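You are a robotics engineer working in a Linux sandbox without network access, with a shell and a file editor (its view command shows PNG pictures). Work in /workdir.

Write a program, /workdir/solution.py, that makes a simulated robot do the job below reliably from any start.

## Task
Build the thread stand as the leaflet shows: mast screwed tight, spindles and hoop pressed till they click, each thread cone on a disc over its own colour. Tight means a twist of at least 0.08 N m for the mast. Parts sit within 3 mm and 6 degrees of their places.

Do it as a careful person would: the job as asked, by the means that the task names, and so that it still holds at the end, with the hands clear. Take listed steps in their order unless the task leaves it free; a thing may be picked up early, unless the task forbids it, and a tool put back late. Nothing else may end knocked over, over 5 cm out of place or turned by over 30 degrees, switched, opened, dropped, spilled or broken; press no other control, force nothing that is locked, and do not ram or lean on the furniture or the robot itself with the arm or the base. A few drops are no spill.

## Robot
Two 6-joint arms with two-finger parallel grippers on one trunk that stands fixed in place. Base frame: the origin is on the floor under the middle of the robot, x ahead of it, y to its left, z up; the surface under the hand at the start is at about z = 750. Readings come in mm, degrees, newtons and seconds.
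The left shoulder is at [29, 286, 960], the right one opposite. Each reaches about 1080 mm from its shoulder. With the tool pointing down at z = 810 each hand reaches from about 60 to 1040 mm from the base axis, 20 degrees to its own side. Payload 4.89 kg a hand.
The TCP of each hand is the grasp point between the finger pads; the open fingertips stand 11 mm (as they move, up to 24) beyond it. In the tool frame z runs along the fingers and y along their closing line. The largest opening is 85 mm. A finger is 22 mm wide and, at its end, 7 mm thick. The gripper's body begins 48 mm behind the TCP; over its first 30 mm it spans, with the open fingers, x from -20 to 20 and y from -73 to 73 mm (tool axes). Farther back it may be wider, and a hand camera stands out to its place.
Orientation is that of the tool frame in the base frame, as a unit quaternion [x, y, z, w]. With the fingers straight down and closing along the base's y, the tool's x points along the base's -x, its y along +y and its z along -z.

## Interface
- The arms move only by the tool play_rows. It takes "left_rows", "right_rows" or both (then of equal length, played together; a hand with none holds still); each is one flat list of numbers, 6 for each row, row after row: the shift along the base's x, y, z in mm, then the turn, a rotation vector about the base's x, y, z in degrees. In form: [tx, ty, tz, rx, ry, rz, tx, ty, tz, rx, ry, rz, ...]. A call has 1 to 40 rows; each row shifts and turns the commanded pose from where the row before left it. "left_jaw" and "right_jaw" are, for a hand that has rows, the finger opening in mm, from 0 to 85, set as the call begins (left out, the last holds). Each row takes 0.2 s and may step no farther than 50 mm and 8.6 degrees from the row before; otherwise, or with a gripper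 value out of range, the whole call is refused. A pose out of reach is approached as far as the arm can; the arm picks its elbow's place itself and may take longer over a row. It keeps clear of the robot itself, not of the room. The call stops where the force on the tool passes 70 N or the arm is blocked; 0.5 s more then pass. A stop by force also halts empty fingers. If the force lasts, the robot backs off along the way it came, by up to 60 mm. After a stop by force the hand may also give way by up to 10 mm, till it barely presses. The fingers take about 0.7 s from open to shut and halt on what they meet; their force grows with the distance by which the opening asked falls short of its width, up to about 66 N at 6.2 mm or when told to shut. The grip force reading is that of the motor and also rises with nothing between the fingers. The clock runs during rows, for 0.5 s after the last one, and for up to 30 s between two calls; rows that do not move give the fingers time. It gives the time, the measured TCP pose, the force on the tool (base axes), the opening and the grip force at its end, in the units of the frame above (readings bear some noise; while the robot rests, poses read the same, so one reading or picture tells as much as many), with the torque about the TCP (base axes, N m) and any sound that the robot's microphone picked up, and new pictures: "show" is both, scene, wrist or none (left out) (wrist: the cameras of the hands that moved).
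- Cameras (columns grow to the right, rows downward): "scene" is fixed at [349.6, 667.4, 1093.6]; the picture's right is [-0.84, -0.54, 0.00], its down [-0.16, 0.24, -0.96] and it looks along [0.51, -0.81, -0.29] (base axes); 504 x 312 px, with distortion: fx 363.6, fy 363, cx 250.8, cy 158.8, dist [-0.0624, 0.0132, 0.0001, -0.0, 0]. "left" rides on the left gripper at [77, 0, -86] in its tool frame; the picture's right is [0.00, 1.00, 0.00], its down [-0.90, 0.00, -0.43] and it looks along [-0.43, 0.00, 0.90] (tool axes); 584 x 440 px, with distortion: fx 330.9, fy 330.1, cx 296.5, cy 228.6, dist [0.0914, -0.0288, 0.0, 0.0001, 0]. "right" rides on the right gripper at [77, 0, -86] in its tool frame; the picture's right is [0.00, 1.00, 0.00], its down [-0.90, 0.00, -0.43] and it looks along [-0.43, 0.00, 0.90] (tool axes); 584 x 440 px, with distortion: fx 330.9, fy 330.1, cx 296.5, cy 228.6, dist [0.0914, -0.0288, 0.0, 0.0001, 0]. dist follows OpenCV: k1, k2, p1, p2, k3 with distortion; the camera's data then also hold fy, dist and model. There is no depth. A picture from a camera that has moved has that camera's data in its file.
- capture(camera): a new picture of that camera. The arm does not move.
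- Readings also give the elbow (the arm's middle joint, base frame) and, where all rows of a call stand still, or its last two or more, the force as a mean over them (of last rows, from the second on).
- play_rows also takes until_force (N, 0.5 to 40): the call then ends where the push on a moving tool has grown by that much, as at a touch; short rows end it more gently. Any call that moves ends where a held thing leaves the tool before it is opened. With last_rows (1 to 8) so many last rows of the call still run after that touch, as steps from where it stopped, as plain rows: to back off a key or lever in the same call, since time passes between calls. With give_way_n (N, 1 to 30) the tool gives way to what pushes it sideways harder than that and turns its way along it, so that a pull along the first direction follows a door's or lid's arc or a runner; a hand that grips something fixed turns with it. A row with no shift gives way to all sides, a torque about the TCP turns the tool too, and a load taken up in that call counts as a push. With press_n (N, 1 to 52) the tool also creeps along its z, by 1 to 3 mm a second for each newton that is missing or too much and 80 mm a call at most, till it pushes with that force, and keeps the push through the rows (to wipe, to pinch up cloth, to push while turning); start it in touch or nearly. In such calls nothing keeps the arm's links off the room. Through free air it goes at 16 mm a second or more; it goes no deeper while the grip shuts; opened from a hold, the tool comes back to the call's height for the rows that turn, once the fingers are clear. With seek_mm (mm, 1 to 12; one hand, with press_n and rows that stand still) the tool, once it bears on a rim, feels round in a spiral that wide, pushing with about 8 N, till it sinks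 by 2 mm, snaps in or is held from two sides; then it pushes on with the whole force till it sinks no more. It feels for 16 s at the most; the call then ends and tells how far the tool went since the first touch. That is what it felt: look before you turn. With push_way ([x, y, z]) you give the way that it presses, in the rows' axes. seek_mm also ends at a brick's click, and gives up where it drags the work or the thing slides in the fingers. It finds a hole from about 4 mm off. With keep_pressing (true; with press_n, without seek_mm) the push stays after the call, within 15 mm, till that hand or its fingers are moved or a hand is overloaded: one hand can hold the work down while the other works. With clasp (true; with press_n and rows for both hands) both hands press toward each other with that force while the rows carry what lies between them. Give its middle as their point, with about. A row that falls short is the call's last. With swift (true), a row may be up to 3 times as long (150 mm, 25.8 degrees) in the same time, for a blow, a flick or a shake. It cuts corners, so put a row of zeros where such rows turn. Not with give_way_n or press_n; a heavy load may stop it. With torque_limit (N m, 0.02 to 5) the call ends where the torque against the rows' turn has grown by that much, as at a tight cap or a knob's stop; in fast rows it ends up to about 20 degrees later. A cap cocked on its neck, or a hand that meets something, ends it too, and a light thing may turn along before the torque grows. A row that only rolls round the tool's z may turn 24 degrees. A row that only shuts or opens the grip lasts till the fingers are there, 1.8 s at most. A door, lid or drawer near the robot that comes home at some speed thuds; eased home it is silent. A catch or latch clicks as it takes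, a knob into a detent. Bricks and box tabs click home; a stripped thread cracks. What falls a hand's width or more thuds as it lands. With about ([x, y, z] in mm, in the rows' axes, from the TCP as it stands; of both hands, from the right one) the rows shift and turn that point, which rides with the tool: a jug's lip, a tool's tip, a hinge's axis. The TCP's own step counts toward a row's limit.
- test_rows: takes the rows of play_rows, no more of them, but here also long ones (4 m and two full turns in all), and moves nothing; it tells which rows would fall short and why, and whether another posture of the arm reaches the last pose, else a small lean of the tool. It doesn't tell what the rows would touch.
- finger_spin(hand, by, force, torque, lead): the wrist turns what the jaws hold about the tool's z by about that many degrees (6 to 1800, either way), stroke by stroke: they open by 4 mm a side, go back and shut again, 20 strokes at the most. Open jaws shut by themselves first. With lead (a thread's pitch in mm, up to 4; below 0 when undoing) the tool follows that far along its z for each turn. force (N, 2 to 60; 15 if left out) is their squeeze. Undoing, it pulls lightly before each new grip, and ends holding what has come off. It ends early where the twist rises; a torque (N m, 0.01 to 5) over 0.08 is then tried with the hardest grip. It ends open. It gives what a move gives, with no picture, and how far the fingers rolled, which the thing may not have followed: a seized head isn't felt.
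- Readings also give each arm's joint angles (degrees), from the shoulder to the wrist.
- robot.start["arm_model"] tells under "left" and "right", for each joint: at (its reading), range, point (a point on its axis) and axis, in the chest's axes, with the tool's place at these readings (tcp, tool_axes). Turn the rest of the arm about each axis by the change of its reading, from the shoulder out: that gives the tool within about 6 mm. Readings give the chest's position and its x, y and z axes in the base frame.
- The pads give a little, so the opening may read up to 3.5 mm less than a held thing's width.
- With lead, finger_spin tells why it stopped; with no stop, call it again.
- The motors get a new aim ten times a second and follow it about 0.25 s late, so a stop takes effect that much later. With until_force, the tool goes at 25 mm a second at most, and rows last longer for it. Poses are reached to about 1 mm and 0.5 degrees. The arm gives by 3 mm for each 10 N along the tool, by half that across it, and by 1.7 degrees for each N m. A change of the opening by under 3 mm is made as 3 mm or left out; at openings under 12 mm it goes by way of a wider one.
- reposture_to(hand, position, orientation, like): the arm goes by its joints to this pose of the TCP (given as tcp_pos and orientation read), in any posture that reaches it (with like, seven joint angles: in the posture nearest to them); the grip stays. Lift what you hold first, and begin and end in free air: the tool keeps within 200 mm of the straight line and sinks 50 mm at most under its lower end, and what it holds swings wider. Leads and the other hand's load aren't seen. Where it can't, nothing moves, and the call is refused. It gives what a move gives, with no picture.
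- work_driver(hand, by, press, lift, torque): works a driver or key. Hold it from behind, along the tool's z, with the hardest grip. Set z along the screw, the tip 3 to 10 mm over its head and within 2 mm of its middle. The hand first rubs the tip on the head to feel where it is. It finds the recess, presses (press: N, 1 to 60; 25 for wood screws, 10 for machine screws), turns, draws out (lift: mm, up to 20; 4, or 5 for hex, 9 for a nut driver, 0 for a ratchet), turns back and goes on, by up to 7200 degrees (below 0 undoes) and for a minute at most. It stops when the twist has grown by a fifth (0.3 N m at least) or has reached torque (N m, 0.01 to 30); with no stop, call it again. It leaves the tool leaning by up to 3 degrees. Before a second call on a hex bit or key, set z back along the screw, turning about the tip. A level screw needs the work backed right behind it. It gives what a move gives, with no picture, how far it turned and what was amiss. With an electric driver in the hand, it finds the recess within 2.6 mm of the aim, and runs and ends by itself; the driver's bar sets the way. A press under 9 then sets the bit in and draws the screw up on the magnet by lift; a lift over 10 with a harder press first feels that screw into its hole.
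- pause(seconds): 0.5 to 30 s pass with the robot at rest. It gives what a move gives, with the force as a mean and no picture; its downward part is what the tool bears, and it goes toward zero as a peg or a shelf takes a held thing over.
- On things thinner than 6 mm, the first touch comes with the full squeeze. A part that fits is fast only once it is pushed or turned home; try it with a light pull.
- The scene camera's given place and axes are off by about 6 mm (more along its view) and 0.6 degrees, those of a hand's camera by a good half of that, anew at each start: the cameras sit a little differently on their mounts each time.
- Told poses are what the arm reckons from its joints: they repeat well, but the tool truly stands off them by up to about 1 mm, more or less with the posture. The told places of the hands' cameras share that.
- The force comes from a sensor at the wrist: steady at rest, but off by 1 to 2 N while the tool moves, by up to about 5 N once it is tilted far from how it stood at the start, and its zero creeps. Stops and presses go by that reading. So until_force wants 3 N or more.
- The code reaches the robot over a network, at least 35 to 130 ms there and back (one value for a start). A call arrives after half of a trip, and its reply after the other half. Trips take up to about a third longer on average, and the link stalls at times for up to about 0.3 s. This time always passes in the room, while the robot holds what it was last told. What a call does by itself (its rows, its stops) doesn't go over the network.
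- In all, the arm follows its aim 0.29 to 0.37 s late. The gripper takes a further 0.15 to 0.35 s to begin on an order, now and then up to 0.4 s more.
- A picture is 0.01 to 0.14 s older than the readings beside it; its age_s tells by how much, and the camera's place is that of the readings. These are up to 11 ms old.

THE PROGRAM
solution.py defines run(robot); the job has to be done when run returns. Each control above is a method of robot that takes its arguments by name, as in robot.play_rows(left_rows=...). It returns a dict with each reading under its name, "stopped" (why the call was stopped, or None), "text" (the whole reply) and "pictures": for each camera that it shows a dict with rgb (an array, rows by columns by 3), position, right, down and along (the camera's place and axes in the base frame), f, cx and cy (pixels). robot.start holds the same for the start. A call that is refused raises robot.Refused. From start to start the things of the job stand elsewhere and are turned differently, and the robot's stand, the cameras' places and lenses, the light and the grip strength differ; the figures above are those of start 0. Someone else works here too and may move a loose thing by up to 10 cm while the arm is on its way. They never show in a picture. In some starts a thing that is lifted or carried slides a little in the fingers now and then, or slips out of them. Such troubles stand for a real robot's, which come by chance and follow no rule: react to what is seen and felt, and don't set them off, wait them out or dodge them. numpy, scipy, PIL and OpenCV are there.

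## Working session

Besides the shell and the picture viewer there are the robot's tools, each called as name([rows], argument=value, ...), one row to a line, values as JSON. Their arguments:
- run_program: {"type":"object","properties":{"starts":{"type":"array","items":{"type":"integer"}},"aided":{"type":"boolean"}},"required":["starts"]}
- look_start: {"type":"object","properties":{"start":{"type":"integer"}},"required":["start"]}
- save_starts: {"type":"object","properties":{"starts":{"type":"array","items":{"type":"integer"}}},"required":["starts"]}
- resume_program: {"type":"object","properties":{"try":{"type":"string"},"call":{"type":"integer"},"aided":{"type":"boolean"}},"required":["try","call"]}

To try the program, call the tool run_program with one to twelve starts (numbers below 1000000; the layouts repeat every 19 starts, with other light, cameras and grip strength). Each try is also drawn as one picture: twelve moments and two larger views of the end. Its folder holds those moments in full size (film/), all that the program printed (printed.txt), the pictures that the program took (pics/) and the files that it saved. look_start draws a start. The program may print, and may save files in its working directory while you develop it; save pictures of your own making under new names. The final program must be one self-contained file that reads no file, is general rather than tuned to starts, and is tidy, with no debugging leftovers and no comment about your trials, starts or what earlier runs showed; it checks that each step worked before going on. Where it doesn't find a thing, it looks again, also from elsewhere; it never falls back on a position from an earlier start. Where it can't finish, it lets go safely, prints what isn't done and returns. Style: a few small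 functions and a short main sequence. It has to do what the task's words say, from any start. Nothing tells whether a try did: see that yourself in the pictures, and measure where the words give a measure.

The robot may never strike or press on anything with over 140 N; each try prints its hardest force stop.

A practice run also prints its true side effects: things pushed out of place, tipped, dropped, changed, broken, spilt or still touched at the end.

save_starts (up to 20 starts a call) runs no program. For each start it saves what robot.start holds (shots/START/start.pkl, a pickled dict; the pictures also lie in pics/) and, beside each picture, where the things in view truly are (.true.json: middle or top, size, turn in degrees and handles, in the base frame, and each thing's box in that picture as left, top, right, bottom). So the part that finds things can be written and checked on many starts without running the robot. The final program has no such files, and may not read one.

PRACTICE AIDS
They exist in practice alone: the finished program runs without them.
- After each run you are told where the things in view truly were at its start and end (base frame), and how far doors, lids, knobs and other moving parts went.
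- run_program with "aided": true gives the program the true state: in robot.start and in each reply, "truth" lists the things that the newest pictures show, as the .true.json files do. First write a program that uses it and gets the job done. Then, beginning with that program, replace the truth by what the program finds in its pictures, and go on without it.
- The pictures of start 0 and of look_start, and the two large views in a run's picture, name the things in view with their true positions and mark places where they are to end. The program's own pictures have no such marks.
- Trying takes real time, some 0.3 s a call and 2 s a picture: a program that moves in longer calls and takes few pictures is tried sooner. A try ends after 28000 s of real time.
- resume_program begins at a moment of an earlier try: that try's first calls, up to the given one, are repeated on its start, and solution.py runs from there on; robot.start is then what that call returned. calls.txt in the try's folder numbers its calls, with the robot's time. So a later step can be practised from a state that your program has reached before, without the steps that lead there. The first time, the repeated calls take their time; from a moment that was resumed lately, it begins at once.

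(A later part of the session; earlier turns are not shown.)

```bash
cd /workdir; cat src/d_find.py
```

```text
# ---------------------------------------------------------------- finding

def scores(shape, feet, axes, views, pick=slice(None), sharpness='coarse'):
    """The likeness of the picked edges of a shape at each of many poses."""
    return np.concatenate([likeness(lambda eye: shape.outline(feet[k:k + 4000], axes[k:k + 4000], eye, pick), views, sharpness)
                           for k in range(0, len(feet), 4000)] + [[]])


def end_scores(shape, feet, axes, views, sharpness):
    """The likeness with the weight on foot and top."""
    picks = zip((*shape.ends, slice(None)), (.25, .25, .5))
    return sum(weight * scores(shape, feet, axes, views, pick, sharpness) for pick, weight in picks)


def rod_sides(shape, middles, axes, span, eye):
    """Points along a span of each of many rods, their axes there, and the ways from there to a side as seen from eye."""
    axes = np.float32(axes)[:, None]
    points = np.float32(middles)[:, None] + np.arange(-span / 2, span / 2 + 1, 8, np.float32)[:, None] * axes
    return points, axes, unit(np.cross(axes, points - np.float32(eye))) * np.float32(shape.width / 2)


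def ridge_scores(shape, middles, axes, span, views):
    """How much rods differ from what lies on their two sides, and how alike that is: unlike a tray's edge."""
    total = weight = 0
    for view in views:
        points, _, sides = rod_sides(shape, middles, axes, span, view.eye)
        uv = view.project(points)
        side = view.project(points + sides) - uv
        clear, free = side + 2 * unit(side), view.sample(view.free, uv)
        left, right, *body = (view.sample(view.image, uv + step) for step in (-clear, clear, -.6 * side, 0, .6 * side))
        contrast = sum(np.linalg.norm(colour - (left + right) / 2, axis=-1) for colour in body) / 3
        step = .7 * np.linalg.norm(left - right, axis=-1)
        total += (free * (contrast - step) / (contrast + step + 10)).sum(-1)
        weight += (.3 + .7 * free).sum(-1)
    return total / weight


def side_scores(shape, middles, axes, span, views):
    """How well both sides of rods show as edges."""
    def side(way, eye):
        points, tangents, sides = rod_sides(shape, middles, axes, span, eye)
        return points + way * sides, tangents, 1

    return np.minimum(*(likeness(lambda eye: side(way, eye), views, 'coarse') for way in (-1, 1)))


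def rod_scores(*rods):
    return ridge_scores(*rods) + side_scores(*rods) / 2


def is_real(part, views):
    """Whether the pictures bear a fitted part out. Holders and straight edges mimic a rod, so its shaft has to stand out too."""
    shape, match = part.shape, likeness(part.outline, views)
    if shape not in RODS:
        return match > shape.match
    if lean(part.axis) < 45:
        return match > shape.match and scores(shape, [part.foot], [part.axis], views, shape.shaft, 'fine')[0] > .33
    ridge = ridge_scores(shape, [part.middle], [part.axis], .7 * shape.height, views)[0]
    return match > shape.match + .09 and match + ridge / 2 > 1.9 * shape.match


def best_apart(shape, feet, axes, score, count, gap):
    """The parts at the poses that score best, no two of them within a gap of each other."""
    found, middles = [], feet + axes * shape.height / 2
    while np.isfinite(score).any() and len(found) < count:
        best = np.argmax(score)
        found.append(Part(shape, feet[best], swing(axes[best])))
        score = np.where(np.linalg.norm(middles - middles[best], axis=1) > gap, score, -np.inf)
    return found


def best_poses(shape, feet, axes, views, count):
    """The parts that match best among these poses."""
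    keep = np.argsort(-scores(shape, feet, axes, views, slice(None, None, 5)))[:4000]
    return best_apart(shape, feet[keep], axes[keep], scores(shape, feet[keep], axes[keep], views), count, 15)


def orient(part, views):
    """The part turned about its axis so that its marks match."""
    if len(part.shape.marks[0]) == 0:
        return part
    angles = np.arange(-part.shape.period / 2, part.shape.period / 2, 2)
    return max(map(part.turned, angles), key=lambda p: likeness(lambda eye: p.marks(), views, 'coarse'))


def directions(leans, step):
    return np.vstack([spin(np.linspace(0, 360, int(360 * np.sin(np.radians(a)) / step) + 1, endpoint=False))
                      .apply(turn([0, a, 0]).apply(UP)) for a in leans])


def resting_poses(shape, spots, floors, axes, signs=()):
    """Poses in which the shape rests on a floor; with signs, as (view, map), only where most of them show one."""
    heights, radii = shape.profile.T
    rises = np.max((shape.height / 2 - heights) * axes[:, 2:] + radii * np.hypot(*axes[:, :2].T)[:, None], 1).round(1)
    feet, turned = [], []
    for floor, rise in itertools.product(floors, np.unique(rises)):
        middles = np.c_[spots, np.full(len(spots), floor + rise)]
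        if signs:
            middles = middles[sum(view.sample(view.free * (2 * sign - 1), view.project(middles)) for view, sign in signs) > .5]
        for axis in axes[rises == rise]:
            feet.append(np.float32(middles - axis * shape.height / 2))
            turned.append(np.tile(np.float32(axis), (len(middles), 1)))
    return np.vstack(feet), np.vstack(turned)


def spots_round(centre, radius, step=3):
    spots = grid(*[np.arange(-radius, radius + 1, step)] * 2)
    return centre[:2] + spots[np.hypot(*spots.T) <= radius]


def find_base(view, like):
    """What looks most like the base in a picture, turned nearest to like."""
    poses = resting_poses(BASE, spots_round(np.array([750, 0]), 340, 4), [TABLE], UP[None])
    bases = [orient(Part(BASE, plate.foot, like), [view]) for plate in best_poses(BASE, *poses, [view], 4)]
    bases = [refine(base, [view], freedom(5, 5, 3, 0, 0, 3), (6, 3, 2)) for base in bases]
    return max(bases, key=lambda base: likeness(base.outline, [view]))


def calibrate(base, mount, views, doubt):
    """The base and the camera's true place on its mount, fitted together to views from all round."""
    def outline(change, view):
        view.remount(mount + change[6:])
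        return base.moved(change[:6]).outline(view.eye)

    base = Part(BASE, [*base.foot[:2], TABLE], base.rotation)
    change = fit_edges(outline, views, doubt * freedom(10, 10, 0, 0, 0, 5, 8, 8, 12, 1, 1, 1), (9, 6, 3, 2, 1.5))
    for view in views:
        view.remount(mount + change[6:])
    return base.moved(change[:6]), mount + change[6:]


def patch_colours(base, views):
    spots = np.stack([circle(69 * way + PLATE * UP, 21, 12)[0] for way in unit(SOCKETS)])
    return colour_at(base.points(spots.reshape(-1, 3)).reshape(spots.shape), views)


def cone_colour(cone, views, colours):
    """The number of the patch that has the colour of this cone's thread."""
    thread = cone.points(np.vstack([circle(z * UP, 10, 6)[0] for z in (25, 35, 45)]))
    return int(np.argmin(np.linalg.norm(tint(colours) - tint(colour_at(thread, views)), axis=1)))


def overlap(a, b):
    """Whether two fitted parts claim the same room."""
    spines = [p.points(np.outer(np.linspace(.1, .9, 12) * p.shape.height, UP)) for p in (a, b)]
    gap = np.linalg.norm(spines[0][:, None] - spines[1], axis=2).min()
    return gap < max(.38 * (a.shape.width + b.shape.width), 7 if lean(a.axis) + lean(b.axis) > 20 else 14)


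def settle(part, views):
    """The part fitted to the views: upright on a floor, unless it matches clearly better when tipped."""
    shape = part.shape
    if shape in (DISC, HOOP) and part.foot[2] < TRAY + 5:
        poses = resting_poses(shape, spots_round(part.middle, 6, 1.5), shape.floors, directions((0, 5, 10, 16, 22), 6))
        part = best_poses(shape, *poses, views, 1)[0]
    tipped = refine(orient(part, views), views, freedom(3, 3, 1.5, 8, 8, 3 * (shape is HOOP)))
    uprights = [Part(shape, [*tipped.middle[:2], floor], swing(tipped.axis).inv() * tipped.rotation) for floor in shape.floors]
    uprights = [refine(upright, views, freedom(2, 2, 0, 0, 0, 0), (2, 1.5)) for upright in uprights]
    upright = max(uprights, key=lambda upright: likeness(upright.outline, views))
    is_tipped = max(np.radians(lean(tipped.axis)) * max(2 * shape.radius, shape.height), abs(upright.foot - tipped.foot)[2]) > 6
    return tipped if is_tipped and likeness(tipped.outline, views) > likeness(upright.outline, views) + .04 else upright


def varied(middles, axes, *ranges):
    """The poses of lying rods, each shifted along, aside and up and turned by a yaw and a pitch in all these ways."""
    along, aside, up, yaw, pitch = grid(*ranges).T[..., None, None]
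    across = unit(np.cross(UP, axes))
    turned = unit(axes + np.tan(np.radians(yaw)) * across + np.tan(np.radians(pitch)) * np.cross(axes, across))
    return (middles + along * turned + aside * across + up * UP).reshape(-1, 3), turned.reshape(-1, 3)


def best_lines(score, shape, middles, axes, span, views, count):
    """The poses at which a span of rod scores best and is not sunk in the table."""
    able = np.flatnonzero(middles[:, 2] - np.abs(axes[:, 2]) * span / 2 > TABLE + shape.width / 2 - 2)
    able = able[np.argsort(-score(shape, middles[able], axes[able], span, views))[:count]]
    return middles[able], axes[able]


def fit_ends(shape, middle, axis, views):
    """The best rod along a line, either way round, and no lower than the table."""
    along, way = grid(np.arange(-40, 41), [1, -1]).T[..., None]
    feet, axes = middle + (along - way * shape.height / 2) * axis, way * axis
    score = end_scores(shape, feet, axes, views, 'fine') + .2 * scores(shape, feet, axes, views, shape.tip, 'fine')
    rod = refine(best_apart(shape, feet, axes, score, 1, 0)[0], views, freedom(2, 2, 2, 3, 3, 3), (2.5, 1.5))
    return rod.raised(max(TABLE - rod.cloud()[:, 2].min(), 0))


def settle_rod(rod, views):
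    """A rod that lies about level, fitted to the views from several pitches: first its sides, then its ends."""
    shape, steps, fits = rod.shape, np.arange(-4, 5), []
    for pitch, score in itertools.product(range(-24, 25, 8), (rod_scores, side_scores)):
        line = rod.middle[None], rod.axis[None]
        for ranges in (([-24, -12, 0, 12, 24], 2 * steps, 4 * steps, 3 * steps, [pitch]), ([-8, 0, 8], .6 * steps, steps, steps, steps)):
            line = best_lines(score, shape, *varied(*line, *ranges), .7 * shape.height, views, 1)
        for middle, axis in zip(*line):
            fit = fit_ends(shape, middle, axis, views)
            fits.append(fit_ends(shape, fit.middle, fit.axis, views))
    return max(fits, key=lambda fit: likeness(fit.outline, views) + .1 * scores(shape, [fit.foot], [fit.axis], views, shape.tip, 'fine')[0])


def lying_rods(shape, views, centre):
    """Rough matches for a rod that lies or leans on something round a place: short level pieces, drawn out to length."""
    spots = grid(np.arange(-220, 221, 15), np.arange(-220, 221, 3), TABLE + shape.width / 2 + np.arange(0, 37, 6))
    spots, span, poses = spots[np.hypot(*spots[:, :2].T) < 220], .7 * shape.height, []
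    for heading in np.arange(0., 180, 9):
        pieces = spin(heading).apply(spots) + centre * [1, 1, 0], np.tile(level(heading), (len(spots), 1))
        pieces = best_lines(ridge_scores, shape, *pieces, 16, views, 100)
        poses.append(best_lines(ridge_scores, shape, *varied(*pieces, [-12, 0, 12], [0], [0], [-3, 0, 3], np.arange(-25, 26, 5)), span, views, 400))
    middles, axes = map(np.vstack, zip(*poses))
    score = rod_scores(shape, middles, axes, span, views)
    return best_apart(shape, middles - axes * shape.height / 2, axes, np.where(score > .45, score, -np.inf), 5, shape.height / 2)


def resting_parts(shape, views, centre, count, floors, axes, signs=()):
    """The best matches for a part that rests on a floor round a place."""
    poses = resting_poses(shape, spots_round(centre, 230), floors, axes, signs)
    return [settle(part, views) for part in best_poses(shape, *poses, views, 2 * count + 4)]


def borne_out(parts, views, known):
    """Those of the parts that the pictures bear out and that are none of those known, the best first."""
    found = []
    for part in sorted(parts, key=lambda part: -likeness(part.outline, views)):
        if is_real(part, views) and not any(overlap(part, other) for other in found + known):
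            found.append(part)
    return found


def find_parts(shape, views, centre, count, known, colours):
    """Up to count parts of a shape round a place: first those that stand, then those that lean or lie."""
    found = borne_out(resting_parts(shape, views, centre, count, shape.floors, UP[None]), views, known)[:count]
    axes = {CONE: directions((20, 35, 50, 65, 80, 93), 14), DISC: directions((0, 15, 30, 50), 15), HOOP: directions((7, 14), 6)}
    for colour in range(6) if shape is CONE else [None] * (shape in axes):
        taken = [cone_colour(part, views, colours) for part in found if shape is CONE] + [part.colour for part in known]
        if len(found) < count and (colour is None or colour not in taken):
            left = count - len(found) if colour is None else 1
            signs = [(view, view.signs(None if colour is None else colours[colour])) for view in views]
            parts = resting_parts(shape, views, centre, left, (TABLE, TRAY, TABLE + PLATE), axes[shape], signs)
            found += borne_out(parts, views, found + known)[:left]
    for cone in found if shape is CONE else []:
        cone.colour = cone_colour(cone, views, colours)
    return found


def fit_load(load, views):
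    """The load as views in the tool's axes show it, slid and swivelled between the pads, and how much better that matches."""
    def best_of(ways, sharpness):
        slide, swivel, aside = ways.T
        pad, turns = min(10, load.middle[2]) * UP, turn(np.outer(swivel, [0, 1, 0]))
        feet = pad + turns.apply(load.foot - pad - np.outer(slide, load.axis)) + np.outer(aside, [0, 1, 0])
        score = end_scores(shape, feet, turns.apply(load.axis), views, sharpness) - .003 * np.abs(ways) @ [1, 1 + 30 / shape.height, 1]
        k = np.argmax(score)
        return score[k], ways[k], Part(shape, feet[k], turns[k] * load.rotation, load.colour)

    shape = load.shape
    reach = fingertip(shape.width) - load.points(shape.height * UP)[2]
    near = grid(np.arange(-2.5, 2.6, .5), np.arange(-1.25, 1.3, .25), np.arange(-1.5, 1.6, .5))
    rough = best_of(grid(np.arange(-6, reach - 3), np.arange(-36, 37), [-1, 0, 1]), 'coarse')[1]
    score, _, fitted = best_of(rough + near, 'fine')
    return fitted, score - best_of(near, 'fine')[0]
```

```bash
cd /workdir; cat src/e_arm.py
```

```text
# ---------------------------------------------------------------- moving

def between(start, end, step):
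    """Poses in steps from start (left out) to end; the hand turns by way of heading 0, as its wrist must."""
    headings = [heading_of(pose[1]) for pose in (start, end)]
    leans = [(pose[1] * pointing(h).inv()).as_rotvec(degrees=True) for pose, h in zip((start, end), headings)]
    angle = abs(headings[1] - headings[0]) + np.linalg.norm(leans[1] - leans[0])
    count = int(max(np.linalg.norm(end[0] - start[0]) / step, angle / 8)) + 1
    places, tipped, turned = (np.linspace(a, b, count + 1)[1:] for a, b in ((start[0], end[0]), leans, headings))
    return places, turn(tipped) * pointing(turned)


def raised(pose, height):
    return pose[0] + height * UP, pose[1]


def backed(pose, distance):
    return pose[0] - distance * pose[1].apply(UP), pose[1]


class Arm:
    """One arm with its hand and camera. load is the part that it holds, in the tool frame, and origin where it took that."""

    def __init__(self, robot, side):
        self.robot, self.side, self.reply = robot, side, robot.start
        self.sign = 1 if side == 'left' else -1
        self.shoulder = np.add(robot.start['chest position'], robot.start['arm_model'][side]['point'][0])
        self.mount, self.colours, self.load, self.origin, self.clicked = np.zeros(6), None, None, None, False

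    def read(self, name):
        return np.array(self.reply[f'{self.side}_{name}'])

    @property
    def pose(self):
        return self.read('tcp_pos'), Rot.from_quat(self.read('orientation'))

    @property
    def opening(self):
        return float(np.clip(self.read('grip_width'), 0, 85))

    @property
    def held(self):
        return self.load.carried(self.pose)

    def cloud(self):
        return self.pose[0] + self.pose[1].apply(lattice(hand_boxes(self.opening), 4))

    def call(self, control, **arguments):
        try:
            return getattr(self.robot, control)(**arguments)
        except self.robot.Refused as refusal:
            raise Trouble(f'{control} was refused: {refusal}') from refusal

    def look(self):
        picture = self.call('capture', camera=self.side)['pictures'][self.side]
        return View(picture, self.pose, self.opening, self.mount)

    def play(self, rows, jaw=None, **options):
        """Plays rows and tells why they were stopped, if they were."""
        options[f'{self.side}_rows'] = np.ravel(rows).tolist()
        if jaw is not None:
            options[f'{self.side}_jaw'] = float(np.clip(jaw, 0, 85))
        self.reply = self.call('play_rows', **options)
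        self.clicked |= 'heard: snap' in self.reply['text']
        if self.load and (self.opening < self.load.shape.width - 5 or 'left the tool' in self.reply['text']):
            name, self.load = self.load.shape.name, None
            raise Trouble(f'the {name} slipped out of the fingers')
        return self.reply['stopped']

    def jaw(self, opening):
        self.play(np.zeros((6, 6)), opening)

    def follow(self, poses, step=35, jaw=None, **options):
        """Goes straight from pose to pose, with a halt at each; tells why it was stopped, if it was."""
        rows, last = [], self.pose
        for pose in poses:
            for place, tool in zip(*between(last, pose, step)):
                rows.append(np.r_[place - last[0], (tool * last[1].inv()).as_rotvec(degrees=True)])
                last = place, tool
            rows += [np.zeros(6)] * 2
        for k in range(0, len(rows), 40):
            stopped = self.play(rows[k:k + 40], jaw, **options)
            if stopped:
                return stopped

    def move(self, *poses, **options):
        stopped = self.follow(poses, **options)
        if stopped or np.linalg.norm(self.pose[0] - poses[-1][0]) > 25:
            raise Trouble(f'the {self.side} hand did not get to its place: {stopped}')

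    def feel(self, pose, step=4.5, force=5):
        """Goes slowly to a pose; True if it touched something on the way."""
        return bool(self.follow([pose], step, until_force=force))

    def wrist(self, places, tools):
        """The middles of the three wrist joints for these poses."""
        fingers = tools.apply(UP)
        last = places - 242 * fingers
        x, y = np.moveaxis(last - self.shoulder, -1, 0)[:2]
        across = level(np.degrees(np.arctan2(y, x) + self.sign * np.arcsin(127 / np.hypot(x, y))) + 90)
        middle = last - 100 * unit(np.cross(fingers, across))
        return np.stack([middle + self.sign * 127 * across, middle, last], -2)

    def reaches(self, places, tools):
        stretch = np.linalg.norm(self.wrist(places, tools)[..., 0, :] - self.shoulder, axis=-1)
        return (stretch < 803) & (np.abs(heading_of(tools)) < 146) & (lean(-tools.apply(UP)) < 62)

    def within_reach(self, pose):
        """The pose, drawn toward the shoulder as far as need be."""
        way = unit((self.shoulder - pose[0]) * [1, 1, 0])
        return next((p for k in range(0, 400, 5) for p in [(pose[0] + k * way, pose[1])] if self.reaches(*p)), pose)

    def room(self, places, tools, opening, cloud, load=None):
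        """For each pose the least distance of hand, wrist and load from the cloud's points and from the table."""
        cloud = cloud[np.linalg.norm(cloud - places[:, None], axis=2).min(0) < 400]
        cloud = np.vstack([cloud, np.zeros(3)])
        local = np.float32((cloud - places[:, None]) @ tools.as_matrix())
        boxes, wrist = np.float32(hand_boxes(opening)), self.wrist(places, tools)
        gaps = [np.linalg.norm(local - np.clip(local, *box), axis=2) for box in boxes]
        gaps += [np.linalg.norm(cloud - wrist[:, k, None], axis=2) - 70 for k in range(3)]
        gaps += [places[:, 2:] + tools.as_matrix()[:, 2] @ lattice(boxes[4:]).T - TRAY,
                 wrist[..., 2] - 70 - TRAY]
        if load:
            x, y, z = np.moveaxis((local - load.foot) @ load.rotation.as_matrix(), -1, 0)
            gaps.append(np.max([np.hypot(x, y) - load.shape.radius, -z, z - load.shape.height], 0))
        return np.hstack(gaps).min(1)

    def travel(self, goal, cloud, jaw=None):
        """Goes up, across and down to a pose, on the shortest of some ways that has room."""
        start, best = self.pose, (-np.inf, None)
        top = max(start[0][2], goal[0][2])
        aside = np.cross(unit((goal[0] - start[0]) * [1, 1, 0]), UP)
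        for rise, bend in sorted(grid([0, 30, 60, 100, 150], [0, 60, -60, 120, -120]), key=lambda w: w[0] + abs(w[1])):
            way = [self.within_reach(raised(pose, top + rise - pose[0][2])) for pose in (start, goal)]
            if bend:
                places, tools = between(*way, 5)
                way.insert(1, (places[len(places) * 2 // 3] + bend * aside, tools[len(places) * 2 // 3]))
            legs = [between(a, b, 12) for a, b in zip(way, way[1:])]
            path = np.vstack([leg[0] for leg in legs]), Rot.concatenate([leg[1] for leg in legs])
            room = self.room(*path, max(jaw or 0, self.opening), cloud, self.load).min() - 100 * (not self.reaches(*path).all())
            best = max(best, (room, way), key=lambda option: option[0])
            if room > 12:
                break
        if best[0] < 2:
            raise Trouble(f'there is no free way for the {self.side} hand')
        way = [b for a, b in zip([start] + best[1], best[1]) if b is not best[1][0] or np.linalg.norm(a[0] - b[0]) > 1]
        self.move(*way, *([goal] if np.linalg.norm(way[-1][0] - goal[0]) > .1 else []), jaw=jaw)
        if np.linalg.norm(self.read('ft_force')) > 18:
            self.move(raised(self.pose, 40))
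            raise Trouble(f'the {self.side} hand met something')

    def relax(self, unloaded):
        """Gives way till the hand feels no more force than it did in free air."""
        for _ in range(4):
            force = self.read('ft_force') - unloaded
            if np.linalg.norm(force) < 6:
                return
            self.play([np.r_[force * [.15, .15, .35], 0, 0, 0], np.zeros(6), np.zeros(6)])

    def press(self, force, radius=0.):
        """Presses down with a force and eases off again. With a radius it circles, round a point farther in, as the arm yields outward."""
        unloaded, inward = self.read('ft_force'), force / 14 * unit((self.shoulder - self.pose[0]) * [1, 1, 0])
        path = [np.outer(np.arange(-10, 7).clip(0) / 6, inward), circle(inward, radius, 14)[0], np.zeros((2, 3))]
        shifts = np.diff(np.vstack(path), axis=0) if radius else np.zeros((16, 3))
        self.play(np.pad(shifts, ((0, 0), (0, 3))), press_n=force, push_way=[0, 0, -1])
        self.relax(unloaded)

    def grip(self, held):
        """Shuts the fingers on a part, which they centre."""
        shape = held.shape
        self.jaw(0 if shape.width < 20 else shape.width - 10)
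        if not -4 < self.opening - shape.width < 3:
            raise Trouble(f'the fingers did not get hold of the {shape.name}')
        self.load, self.origin = held.moved(np.r_[0, -held.middle[1], 0, 0, 0, 0]), self.pose

    def let_go(self, back=70):
        """Opens the fingers and draws them away."""
        opening, self.load = (self.load.shape.width if self.load else self.opening) + PLAY, None
        self.jaw(opening)
        self.move(self.within_reach(backed(self.pose, back)), step=20)
```

```bash
cd /workdir; cat src/f_job.py
```

```text
# ---------------------------------------------------------------- knowing where things are

CAMERA, SIGHT = np.array([77, 0, -86]), unit(np.array([-.43, 0, .9]))
WIDE, CLOSE = ((-45, 35, 370), (0, 18, 390), (45, 35, 370)), ((-70, 30, 270), (0, 45, 270), (0, 8, 270), (70, 30, 270))
COUNTS = {MAST: 1, SPINDLE: 6, DISC: 6, CONE: 6, HOOP: 1}


class Work:
    """The arms, the base, the parts mounted on it (in its axes) and the loose parts.

    layout holds x and y of points on the job's things as first seen. blocked are tool poses that the
    hand could not get to, missed are parts that it went for in vain, and rounds counts the fruitless searches.
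    """

    def __init__(self, robot):
        self.arms = [Arm(robot, 'right'), Arm(robot, 'left')]
        self.busy, self.base, self.layout, self.rounds = self.arms[0], None, None, 0
        self.mounted, self.loose, self.blocked, self.missed = [], [], [], []

    def parts(self):
        return [part.carried(self.base.pose) for part in self.mounted] + self.loose

    def known(self):
        """What need not be found: the parts, and what twice turned out not to be there."""
        return self.parts() + [part for part in self.missed if sum(overlap(part, other) for other in self.missed) > 1]

    def missing(self, shape):
        return COUNTS[shape] - sum(part.shape is shape for part in self.mounted + self.loose)

    def has_clicked(self):
        return any(arm.clicked for arm in self.arms)

    def other(self, arm):
        return self.arms[arm is self.arms[0]]

    def nearest_arm(self, place):
        return min(self.arms, key=lambda arm: np.linalg.norm(arm.shoulder - place))

    def cloud(self, without=None):
        """Points on the things that a hand has to keep clear of."""
        if self.base is None:
            return np.zeros((1, 3))
        sockets = [self.base.points(circle(socket + 27 * UP, 10, 8)[0]) for socket in SOCKETS]
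        return np.vstack(sockets + [part.cloud() for part in [self.base] + self.parts() if part is not without])

    def park(self, arm):
        place = np.array([500, arm.shoulder[1], 1080])
        if np.linalg.norm(arm.pose[0] - place) > 10:
            arm.travel((place, pointing(0)), self.cloud())

    def go(self, arm, pose, jaw=None):
        """Takes a hand to a pose. The other gets out of its way, unless it holds something out."""
        other = self.other(arm)
        if not other.load:
            self.park(other)
        self.busy = arm
        arm.travel(pose, np.vstack([self.cloud(), other.cloud()]), jaw)

    def view(self, arm, target, heading, pitch, distance):
        """A picture of a place from a heading, pitch degrees off the vertical, from that distance or where there is room."""
        tools = pointing(np.full(10, heading), pitch - 25.5)
        places = target - tools.apply(CAMERA + np.outer(distance + 20 * np.arange(10), SIGHT))
        places = np.array([arm.within_reach(pose)[0] for pose in zip(places, tools)])
        nearest = np.argmax(np.minimum(arm.room(places, tools, 85, self.cloud(), arm.load), 30))
        return self.look_from(arm, (places[nearest], tools[nearest]))

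    def look_from(self, arm, pose):
        self.go(arm, arm.within_reach(pose), None if arm.load else 85)
        return arm.look()

    def views(self, arm, target, ways):
        """Pictures of a place from these ways, which differ from one round of searching to the next."""
        aside = (0, 20, -20)[self.rounds % 3]
        return [self.view(arm, target, heading + aside, pitch, distance) for heading, pitch, distance in ways]

    def masked(self, views):
        """The views without the known parts that stand tall."""
        tall = [part for part in self.parts() if part.shape.height > 50 and lean(part.axis) < 45]
        return [view.without(tall) for view in views]


def check_base(work, arm, view, base):
    """Fits the base anew in a picture, near where it is thought to be; False if it is not there."""
    view = view.without([part.carried(base.pose) for part in work.mounted] + ([arm.held] if arm.load else []))
    base = refine(Part(BASE, [*base.foot[:2], TABLE], base.rotation), [view], freedom(3, 3, 0, 0, 0, 1), (6, 4, 2.5, 1.5))
    if is_seen(base, [view], BASE.match):
        work.base = base
    return work.base is base


def seek_base(work, arm):
    """Looks for the base from one place after another; it keeps the turn that its colours give it."""
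    last = work.base or Part(BASE, [780, 0, TABLE])
    for shift, heading in (((0, 0), 0), ((0, 120), 30), ((0, -120), -30), ((130, 0), 0), ((-130, 0), 0)):
        view = work.view(arm, last.foot + [*shift, 0], heading, 28, 440)
        if check_base(work, arm, view, find_base(view, last.rotation)):
            if arm.colours is not None:
                work.base = max((work.base.turned(angle) for angle in range(0, 360, 60)),
                                key=lambda base: (tint(patch_colours(base, [view])) * tint(arm.colours)).sum())
            return
    raise Trouble('the base is nowhere to be seen')


def measure_base(work, arm, is_near):
    """Calibrates the arm's camera on the base: from all round or, when it is near, by rolling the hand above it."""
    seek_base(work, arm)
    if is_near:
        poses = [(work.base.foot + height * UP, pointing(way * heading)) for height, way in ((260, 1), (150, -1)) for heading in (-120, 0, 120)]
        views = [work.look_from(arm, pose) for pose in poses]
    else:
        views = [work.view(arm, work.base.foot + 10 * level(heading), heading, pitch, distance)
                 for heading, pitch, distance in ((-90, 25.5, 350), (-20, 45, 400), (20, 10, 330), (90, 25.5, 350))]
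    base, mount = calibrate(work.base, arm.mount, views, .1 if is_near else 1)
    if not all(is_seen(base, [view], BASE.match) for view in views):
        raise Trouble('the base cannot be measured')
    work.base, arm.mount, arm.colours = base, mount, patch_colours(base, views)


def find_lying(work, arm, shape, views, centre):
    """Takes a close look from all sides at whatever may be a missing rod that lies round a place."""
    for rod in lying_rods(shape, work.masked(views), centre) if work.missing(shape) else []:
        if work.missing(shape) and not any(overlap(rod, part) for part in work.known()):
            close = work.masked(work.views(arm, rod.middle, CLOSE))
            work.loose += borne_out([settle_rod(rod, close)], close, work.known())


def search(work, shapes, place):
    """Looks at a place, and then at others ever farther off, till all loose parts of these shapes are known."""
    others = work.base.foot + grid([-100, 120], [-440, -220, 0, 220, 440], [0])
    for centre in [place, *sorted(others, key=lambda other: np.linalg.norm(other - place))]:
        if not any(map(work.missing, shapes)):
            return
        arm = work.nearest_arm(centre)
        views = work.views(arm, centre + [30, 0, 40], WIDE)
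        for shape in filter(work.missing, shapes):
            sockets = [Part(CONE, work.base.points(socket)) for socket in SOCKETS if shape is SPINDLE]
            clear = work.masked(views) if shape in RODS else views
            work.loose += find_parts(shape, clear, centre, work.missing(shape), work.known() + sockets, arm.colours)
        for shape in filter(RODS.__contains__, shapes):
            find_lying(work, arm, shape, views, centre)
    work.missed, work.rounds = [], work.rounds + 1


def survey(work):
    """Finds the parts on both sides of the base."""
    search(work, [DISC, CONE], work.base.foot + [-60, 235, 0])
    search(work, [MAST, SPINDLE, HOOP], work.base.foot + [-60, -225, 0])
    work.layout = work.cloud()[:, :2]


# ---------------------------------------------------------------- choosing grasps

def tool_for(part, held, angle=0):
    """The tool pose that brings a held part to where part is, turned about its axis by an angle."""
    tool = part.rotation * spin(angle) * held.rotation.inv()
    return part.foot - tool.apply(held.foot), tool


def overhang(work, places, tools, opening):
    """How far the low parts of the hand stand out beyond the job's things, where there may be others."""
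    x, y, z = np.moveaxis(places[..., None] + tools.as_matrix() @ lattice(hand_boxes(opening)).T, 1, 0)
    low, high = work.layout.min(0), work.layout.max(0)
    beyond = np.max([x - high[0] - 25, y - high[1] + 10, low[1] - y + 10, 0 * x], 0)
    return np.minimum(beyond, np.maximum(TABLE + 140 - z, 0) * 2).max(1)


def awkwardness(work, arm, poses, opening, cloud, rise):
    """For each pose a cost that is infinite if it, or the way up from it, is out of reach or has no room."""
    places, tools = poses
    cost = np.abs(heading_of(tools)) / 60 + lean(-tools.apply(UP)) / 8 + overhang(work, places, tools, opening) / 2
    for place, tool in work.blocked:
        apart = np.min([(tools * (tool * spin(flip)).inv()).magnitude() for flip in (0, 180)], 0)
        cost += 40 * np.exp(-(apart / .6) ** 2) * (np.linalg.norm(places - place, axis=1) < 50)
    able = arm.reaches(places, tools) & arm.reaches(places + rise * UP, tools)
    if able.any():
        room = arm.room(places[able], tools[able], opening, cloud)
        cost[able] += np.where(room > 1, 2 * np.maximum(12 - room, 0), np.inf)
    return np.where(able, cost, np.inf)


def best_grasp(work, arm, part, grip, tilt, cloud, play=PLAY):
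    """The cost of the best grasp at a height on a part, with the fingers so tilted to its axis, and the part in that grasp."""
    shape = part.shape
    tools = swing(part.axis) * pointing(bearing(part.axis) + np.arange(0, 360, 15), tilt)
    fingers, tip = tools.apply(UP), fingertip(shape.width)
    places = part.foot + grip * part.axis - (tip - min(12, grip - 1)) * fingers
    tips = grid([-11, 11], [-shape.width / 2 - 9, shape.width / 2 + 9], [tip])
    sunk = part.cloud()[:, 2].min() + 1 - places[:, 2] - (tools.as_matrix()[:, 2] @ tips.T).min(1)
    shallow = np.maximum(sunk, 0) / np.maximum(-fingers[:, 2], .1)
    places -= shallow[:, None] * fingers
    cost = np.where(shallow < min(12, grip - 1) - 1, shallow, np.inf)
    cost += awkwardness(work, arm, (places, tools), shape.width + play, cloud, 50)
    best = np.argmin(cost)
    return cost[best], part.carried(inverse((places[best], tools[best])))


def best_placing(work, arm, held, goal, cloud, opening=None):
    """The cost of the best way to bring a held part to a goal, and the tool's pose for it."""
    places, tools = tool_for(goal, held, np.arange(0., 360, held.shape.period))
    opening = held.shape.width + PLAY if opening is None else opening
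    cost = awkwardness(work, arm, (places, tools), opening, cloud, held.shape.entry + 25)
    best = np.argmin(cost)
    return cost[best], (places[best], tools[best])


def resting(work, seat):
    return seat.raised(seat.shape.rest).carried(work.base.pose)


def held_out(work, arm, held):
    """Where an arm holds a part out for the other to take it by its top, so that both hands lean alike."""
    axis = turn([arm.sign * (180 - lean(held.axis)) / 2, 0, 0]).apply(UP)
    return Part(held.shape, [work.base.foot[0] - 60, 0, 1020] - axis * held.shape.height / 2, swing(axis))


def plan(work, part, seat):
    """The arm and the grasp that suit best to take a part, and whether it is then handed over; or None."""
    shape, cloud, best = part.shape, work.cloud(without=part), (np.inf, None)
    grasps = [(tilt / 2, shape.grip, tilt) for tilt in (0, 8, 16, 25, 35, 45)]
    grasps += [(10 + 3 * k + abs(tilt - 90) / 5, waist, tilt) for k, waist in enumerate(shape.waists) for tilt in (90, 75, 105, 118)
               if lean(part.axis) > 25]
    for (cost, grip, tilt), way, arm in itertools.product(sorted(grasps), (1, -1), work.arms):
        by_side = tilt > 45
        cost += 10 * (arm is not work.nearest_arm(part.foot))
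        if cost < best[0]:
            grasping, held = best_grasp(work, arm, part, grip, way * tilt, cloud)
            cost += grasping
        if cost < best[0]:
            cost += best_placing(work, arm, held, held_out(work, arm, held) if by_side else resting(work, seat), cloud)[0]
            best = min(best, (cost, (arm, held, by_side)), key=lambda option: option[0])
    return best[1]


# ---------------------------------------------------------------- taking and placing

def recheck(part, view, radius):
    """The part as a close picture shows it, within a radius of where it was."""
    feet = part.foot + np.pad(spots_round(np.zeros(2), radius, 1), ((0, 0), (0, 1)))
    score = scores(part.shape, feet, np.tile(part.axis, (len(feet), 1)), [view]) - .01 * np.linalg.norm(feet - part.foot, axis=1)
    seen = refine(Part(part.shape, feet[np.argmax(score)], part.rotation, part.colour), [view], freedom(2, 2, 0, 0, 0, 0), (2.5, 1.5))
    if not is_seen(seen, [view]):
        raise Trouble(f'the {part.shape.name} is not where it was')
    return seen


def take(work, arm, part, held):
    """Grips a loose part as planned and lifts it."""
    work.go(arm, backed(tool_for(part, held), 70), part.shape.width + PLAY)
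    work.loose.remove(part)
    work.missed.append(Part(part.shape, *part.pose))
    part = recheck(part, arm.look(), 9)
    pose = tool_for(part, held)
    arm.follow([backed(pose, 62), pose], 4.5, until_force=5)
    if np.linalg.norm(arm.pose[0] - pose[0]) > (9 if lean(part.axis) > 70 else 3):
        work.blocked.append(pose)
        work.missed.pop()
        raise Trouble(f'the hand met something on its way to the {part.shape.name}')
    arm.grip(recheck(part, arm.look(), 3).carried(inverse(arm.pose)))
    if arm.feel(raised(arm.origin, 12), force=12):
        arm.load = None
        raise Trouble(f'the {part.shape.name} is stuck')
    work.missed.pop()
    arm.move(raised(arm.origin, 44), step=20)


def has_slid(arm, view):
    return fit_load(arm.load, [view.riding()])[1] > .12


def measure_load(work, arm):
    """Finds out how the load sits in the fingers, from pictures against several backgrounds."""
    views = []
    for height in (50, 80, 110):
        work.go(arm, arm.within_reach(raised(arm.origin, height)))
        views.append(arm.look().riding())
    arm.load = fit_load(arm.load, views)[0]


def hand_over(work, giver):
    """Passes a part that is held by its side to the other hand, which takes it by its top."""
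    taker, shape = work.other(giver), giver.load.shape
    work.go(giver, best_placing(work, giver, giver.load, held_out(work, giver, giver.load), work.cloud())[1])
    for play in (2.5 * PLAY, 1.7 * PLAY, PLAY):
        cost, held = best_grasp(work, taker, giver.held, shape.grip, 0, np.vstack([work.cloud(), giver.cloud()]), play)
        if cost < np.inf:
            break
    work.go(taker, backed(tool_for(giver.held, held), 110), shape.width + play)
    if cost == np.inf or taker.feel(tool_for(giver.held, held)):
        raise Trouble(f'the {shape.name} cannot be handed over')
    taker.grip(held)
    giver.let_go(110)
    measure_load(work, taker)
    return taker


def jams(part, shift, cloud):
    """Whether a part that slides by a shift runs into something that stands as high as it does."""
    heights = part.cloud()[:, 2] + 4
    posts = cloud[(cloud[:, 2] > heights.min()) & (cloud[:, 2] < heights.max())] * [1, 1, 0] + part.middle * UP
    x, y, z = ((posts - part.foot - np.outer(np.linspace(.1, 1, 30), shift)[:, None]) @ part.rotation.as_matrix()).T
    return (np.hypot(x, y) < np.interp(z, *part.shape.profile.T, left=0, right=0) - 2).any()


def drags(work, arm, part, seat):
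    """Ways to drag a disc, or a lying part along its length, to where it can be taken: as cost, tool pose and shift."""
    shape, cloud = part.shape, work.cloud()
    length, thickness, step = (shape.width, shape.height, 20) if shape is DISC else (shape.height, shape.width, 180)
    tools = Rot.concatenate([swing(axis) * pointing(np.arange(-135., 136, 15)) for axis in directions((0, 12, 24, 36), 14)])
    shifts = [distance * way for distance in (45, 70, 100) for way in level(bearing(part.axis) + np.arange(0, 360, step))]
    for shift in sorted(shifts, key=lambda shift: jams(part, shift, cloud)):
        for share in (-.3, 0, .3) if plan(work, part.moved(np.r_[shift, 0, 0, 0]), seat) else ():
            spot = part.middle + share * length * (unit(shift) if shape is DISC else part.axis) + thickness / 2 * UP
            places = spot - fingertip(0) * tools.apply(UP)
            cost = np.max([awkwardness(work, arm, (places + t * shift, tools), 0, cloud, 50) for t in np.linspace(0, 1, 5)], 0)
            best = np.argmin(cost)
            if cost[best] < np.inf:
                yield cost[best] + 40 * jams(part, shift, cloud), (places[best], tools[best]), shift


def drag_out(work, part, seat):
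    """Drags a part that no grasp can get at, with shut fingers on its top."""
    arm = work.nearest_arm(part.middle)
    work.loose.remove(part)
    options = list(itertools.islice(drags(work, arm, part, seat), 9))
    if options:
        _, pose, shift = min(options, key=lambda option: option[0])
        work.go(arm, backed(pose, 70), 0)
        if arm.feel(backed(pose, -6)) and np.linalg.norm(arm.pose[0] - pose[0]) < 9:
            arm.play([np.zeros(6)] * 4 + [np.r_[shift / 30, 0, 0, 0]] * 30, press_n=5, push_way=[0, 0, -1])
        work.blocked.append(pose)
        arm.move(backed(arm.pose, 20))
        raise Trouble(f'the {part.shape.name} had to be dragged out')


def fetch(work, seat):
    """Takes up a part for a seat, first one that lies on the base, then one that stands near; gives the arm that holds it."""
    for arm in work.arms:
        arm.clicked = False
    parts = [part for part in work.loose if part.shape is seat.shape and part.colour == seat.colour]
    for part in sorted(parts, key=lambda part: (np.linalg.norm(part.middle - work.base.middle) > 130, part.foot[0] + 20 * lean(part.axis))):
        choice = plan(work, part, seat)
        if choice:
            arm, held, by_side = choice
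            take(work, arm, part, held)
            if by_side:
                return hand_over(work, arm)
            if has_slid(arm, arm.look()):
                measure_load(work, arm)
            return arm
        if part.shape is DISC or lean(part.axis) > 60:
            drag_out(work, part, seat)
    raise Trouble(f'there is no {seat.shape.name} to be had')


def hover(work, arm, seat, is_measured):
    """Brings the load just over its seat, checks load and base, and gives the tool pose at which it will rest."""
    shape = seat.shape
    cost, pose = best_placing(work, arm, arm.load, resting(work, seat), work.cloud())
    if cost == np.inf:
        raise Trouble(f'there is no room to put the {shape.name} on')
    work.go(arm, raised(pose, shape.entry - shape.rest + 20))
    view, expected = arm.look(), resting(work, seat)
    if not is_measured and has_slid(arm, view):
        raise Trouble(f'the {shape.name} has slid in the fingers')
    if not check_base(work, arm, view, work.base):
        seek_base(work, arm)
        raise Trouble('the base has moved')
    return tool_for(resting(work, seat), expected.carried(inverse(pose)))


def thread_bites(arm):
    """Gives the mast a part of a turn and tries it with a light pull."""
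    about = (arm.held.foot - arm.pose[0]).tolist()
    arm.play([[0, 0, -1, 0, 0, 0]] + [[0, 0, -.03, 0, 0, -8]] * 15 + [[0] * 6] * 2, about=about)
    return arm.feel(raised(arm.pose, 7), step=1.5, force=9)


def is_caught(arm):
    """Whether the load's foot is held from both sides, as in a hole."""
    side, forces = arm.pose[1].apply([0, 1, 0]), []
    for shift in (3 * side + UP, -6 * side, 3 * side - UP):
        arm.play([np.r_[shift, 0, 0, 0], *np.zeros((2, 6))])
        forces.append(arm.read('ft_force') @ side)
    return forces[1] - forces[0] > 5.8


def lower(arm, rest):
    """Lowers the load from just over its seat till it rests there; True if it is on."""
    shape, unloaded = arm.load.shape, arm.read('ft_force')
    above = shape.entry - shape.rest
    arm.move(raised(rest, above + 7), raised(rest, above + 6))
    for _ in range(3):
        touched = arm.feel(raised(rest, -6), step=3 if above < 20 else 4.5)
        height = arm.pose[0][2] - rest[0][2]
        arm.relax(unloaded)
        if not 12 < height < above - 10:
            break
        rest = np.r_[arm.pose[0][:2], rest[0][2]], rest[1]
    if shape is MAST:
        return touched and height < 6 and thread_bites(arm)
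    if shape in (SPINDLE, HOOP) and touched:
        arm.press(.45 * float(arm.read('finger_force')), 1.8 * (shape is SPINDLE and height > 3))
        return arm.clicked or (is_caught(arm) if shape is SPINDLE else arm.pose[0][2] - rest[0][2] < 5)
    return height < 12 and (touched or shape is DISC)


def put_on(work, arm, seat):
    """Sets the load on its seat and lets go. Where that fails it tries a little to each side, then measures the load.

    What slips out right over its seat counts as mounted until that is checked.
    """
    for attempt, (radius, count) in enumerate([(1.5, 4), (1.5, 4), (3, 8), (2, 6)]):
        try:
            if attempt:
                measure_load(work, arm)
            rest = hover(work, arm, seat, attempt > 0)
            unloaded = arm.read('ft_force')
            is_down = any(lower(arm, (rest[0] + shift, rest[1])) for shift in [0, *circle(0, radius, count)[0]])
            if is_down or arm.feel(raised(rest, seat.shape.entry - seat.shape.rest + 20), force=12):
                arm.relax(unloaded)
                work.mounted.append(seat)
                return arm.let_go()
        except Trouble as trouble:
            if not arm.load:
                if seat not in work.mounted and np.hypot(*(arm.pose[0] - resting(work, seat).foot)[:2]) < 20:
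                    work.mounted.append(seat)
                raise
            print(f'Trouble: {trouble}.')
    raise Trouble(f'the {seat.shape.name} does not go on')


def press_home(work, arm, seat):
    """Presses on a part's top with shut fingers, unless it has clicked, till it does; False if it is not there."""
    if work.has_clicked():
        return True
    pusher = Part(DISC, (fingertip(0) + seat.shape.height) * UP, pointing(0).inv())
    pose = best_placing(work, arm, pusher, resting(work, seat).raised(4), work.cloud(), 0)[1]
    work.go(arm, raised(pose, 20), 0)
    for force in (30, 41, 52, 52):
        if not arm.feel(raised(pose, -seat.shape.rest - 8), step=3):
            return False
        arm.press(force, 1.5)
        arm.move(raised(pose, 30 if arm.clicked else 3))
        if arm.clicked:
            return True
    raise Trouble(f'the {seat.shape.name} does not click')


def screw_tight(work, arm, seat):
    """Takes the mast from straight above and turns it till it is tight; False if it is not there."""
    pose = resting(work, seat).foot + 160 * UP, pointing(0)
    work.go(arm, raised(pose, 70), MAST.width + PLAY)
    if arm.feel(pose):
        raise Trouble('the hand met something on its way to the mast')
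    arm.jaw(MAST.width - 8)
    if arm.opening < MAST.width - 5:
        return False
    for _ in range(6):
        arm.reply = arm.call('finger_spin', hand=arm.side, by=1800, force=20, torque=.13, lead=1.25)
        if 'torque' in (arm.reply['stopped'] or ''):
            arm.let_go()
            return True
    raise Trouble('the mast does not get tight')


def is_on(work, arm, seat):
    """Whether a picture from here, or else pictures from all round, show the part on its seat."""
    def shows(views):
        return is_seen(refine(seat.carried(work.base.pose), views, freedom(1, 1, 1, 1, 1, 0)), views, .3 if seat.shape is DISC else .42)

    return shows([arm.look()]) or shows(work.views(arm, work.base.foot + 40 * UP, WIDE))


def mount(work, seat):
    """Brings a part to its seat, unless it is there already, and makes sure of it."""
    if seat not in work.mounted:
        put_on(work, fetch(work, seat), seat)
    make_sure = {MAST: screw_tight, SPINDLE: press_home, HOOP: press_home}.get(seat.shape, is_on)
    if not make_sure(work, work.busy, seat):
        work.mounted.remove(seat)
        raise Trouble(f'the {seat.shape.name} is not on its seat')


def draw_base_near(work):
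    """Slides the base toward the robot, by its boss or its mast, till both hands can work on it from straight above."""
    height, width = (188, MAST.width) if work.mounted else (41, BASE.width)
    for _ in range(3):
        base, arm = work.base, work.nearest_arm(work.base.foot)
        way = max(base.foot[0] - x - np.sqrt(800 ** 2 - (base.foot[1] - y) ** 2) for x, y, _ in (arm.shoulder for arm in work.arms))
        if way < 12:
            return
        heading = -60 * arm.sign
        poses = [(base.foot + (height + tilt / 5) * UP - tilt / 4 * level(heading), pointing(heading, tilt)) for tilt in range(0, 25, 4)]
        pose = next((pose for pose in poses if arm.reaches(*raised(pose, 20))), poses[-1])
        work.go(arm, backed(pose, 70), width + PLAY)
        if check_base(work, arm, arm.look(), base) and not arm.feel(pose):
            arm.jaw(width - 8)
            arm.move((pose[0] - [way, 0, 0], pose[1]), step=12)
            work.base = base.moved(np.r_[-way, 0, 0, 0, 0, 0])
        arm.let_go()
        seek_base(work, arm)


# ---------------------------------------------------------------- the job

def seats(work):
    """The seats in the base's axes, in the leaflet's order. The hoop's spokes point at red and every second patch."""
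    red = int(np.argmax(tint(work.arms[0].colours) @ [1, -1, -1]))
    tipped = {part.colour: lean(part.axis) for part in work.loose}
    ring = [Part(shape, socket + height * UP) for shape, height in ((SPINDLE, 16), (DISC, 31)) for socket in SOCKETS]
    cones = [Part(CONE, SOCKETS[k] + 41 * UP, colour=k) for k in sorted(range(6), key=lambda k: tipped.get(k, 180))]
    return [Part(MAST, 28 * UP), *ring, *cones, Part(HOOP, 198 * UP, spin(60. * red))]


def free_hands(work):
    """Sets down what a hand holds where it was taken, and draws the hands back."""
    for arm in sorted(work.arms, key=lambda arm: bool(arm.load)):
        if arm.load:
            work.go(arm, raised(arm.origin, 50))
            arm.feel(raised(arm.origin, -2))
        if arm.load or arm is work.busy:
            arm.let_go()


def take_stock(work, seat):
    """After a mishap: finds the base and, if the seat is still empty, the loose parts of its shape anew."""
    place = work.busy.pose[0] * [1, 1, 0] + TABLE * UP
    seek_base(work, work.nearest_arm(work.base.foot))
    if seat not in work.mounted:
        work.loose = [part for part in work.loose if part.shape is not seat.shape or np.linalg.norm(part.foot - place) > 150]
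        search(work, [seat.shape], place)
        draw_base_near(work)


def withdraw(work):
    free_hands(work)
    for arm in work.arms:
        work.park(arm)


def insist(work, step, *args):
    """Does a step; where it goes wrong, clears up and does it again. False if it never works."""
    for attempt in range(8):
        try:
            if attempt:
                free_hands(work)
            if attempt and step is mount:
                take_stock(work, *args)
            step(work, *args)
            return True
        except Trouble as trouble:
            print(f'Trouble: {trouble}.')
            if work.rounds > 3:
                break
    return False


def prepare(work):
    """Calibrates the cameras, finds everything and brings the base within easy reach."""
    right, left = work.arms
    steps = [(measure_base, right, False), (measure_base, left, False), (survey,), (draw_base_near,),
             (measure_base, left, True), (measure_base, right, True)]
    return all(insist(work, *step) for step in steps)


def run(robot):
    work = Work(robot)
    if prepare(work):
        left = list(itertools.dropwhile(lambda seat: insist(work, mount, seat), seats(work)))
        print(f'Not mounted: {", ".join(seat.shape.name for seat in left)}.' if left else 'The stand is built.')
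    else:
        print('Nothing is mounted: the base could not be made ready.')
    insist(work, withdraw)
```

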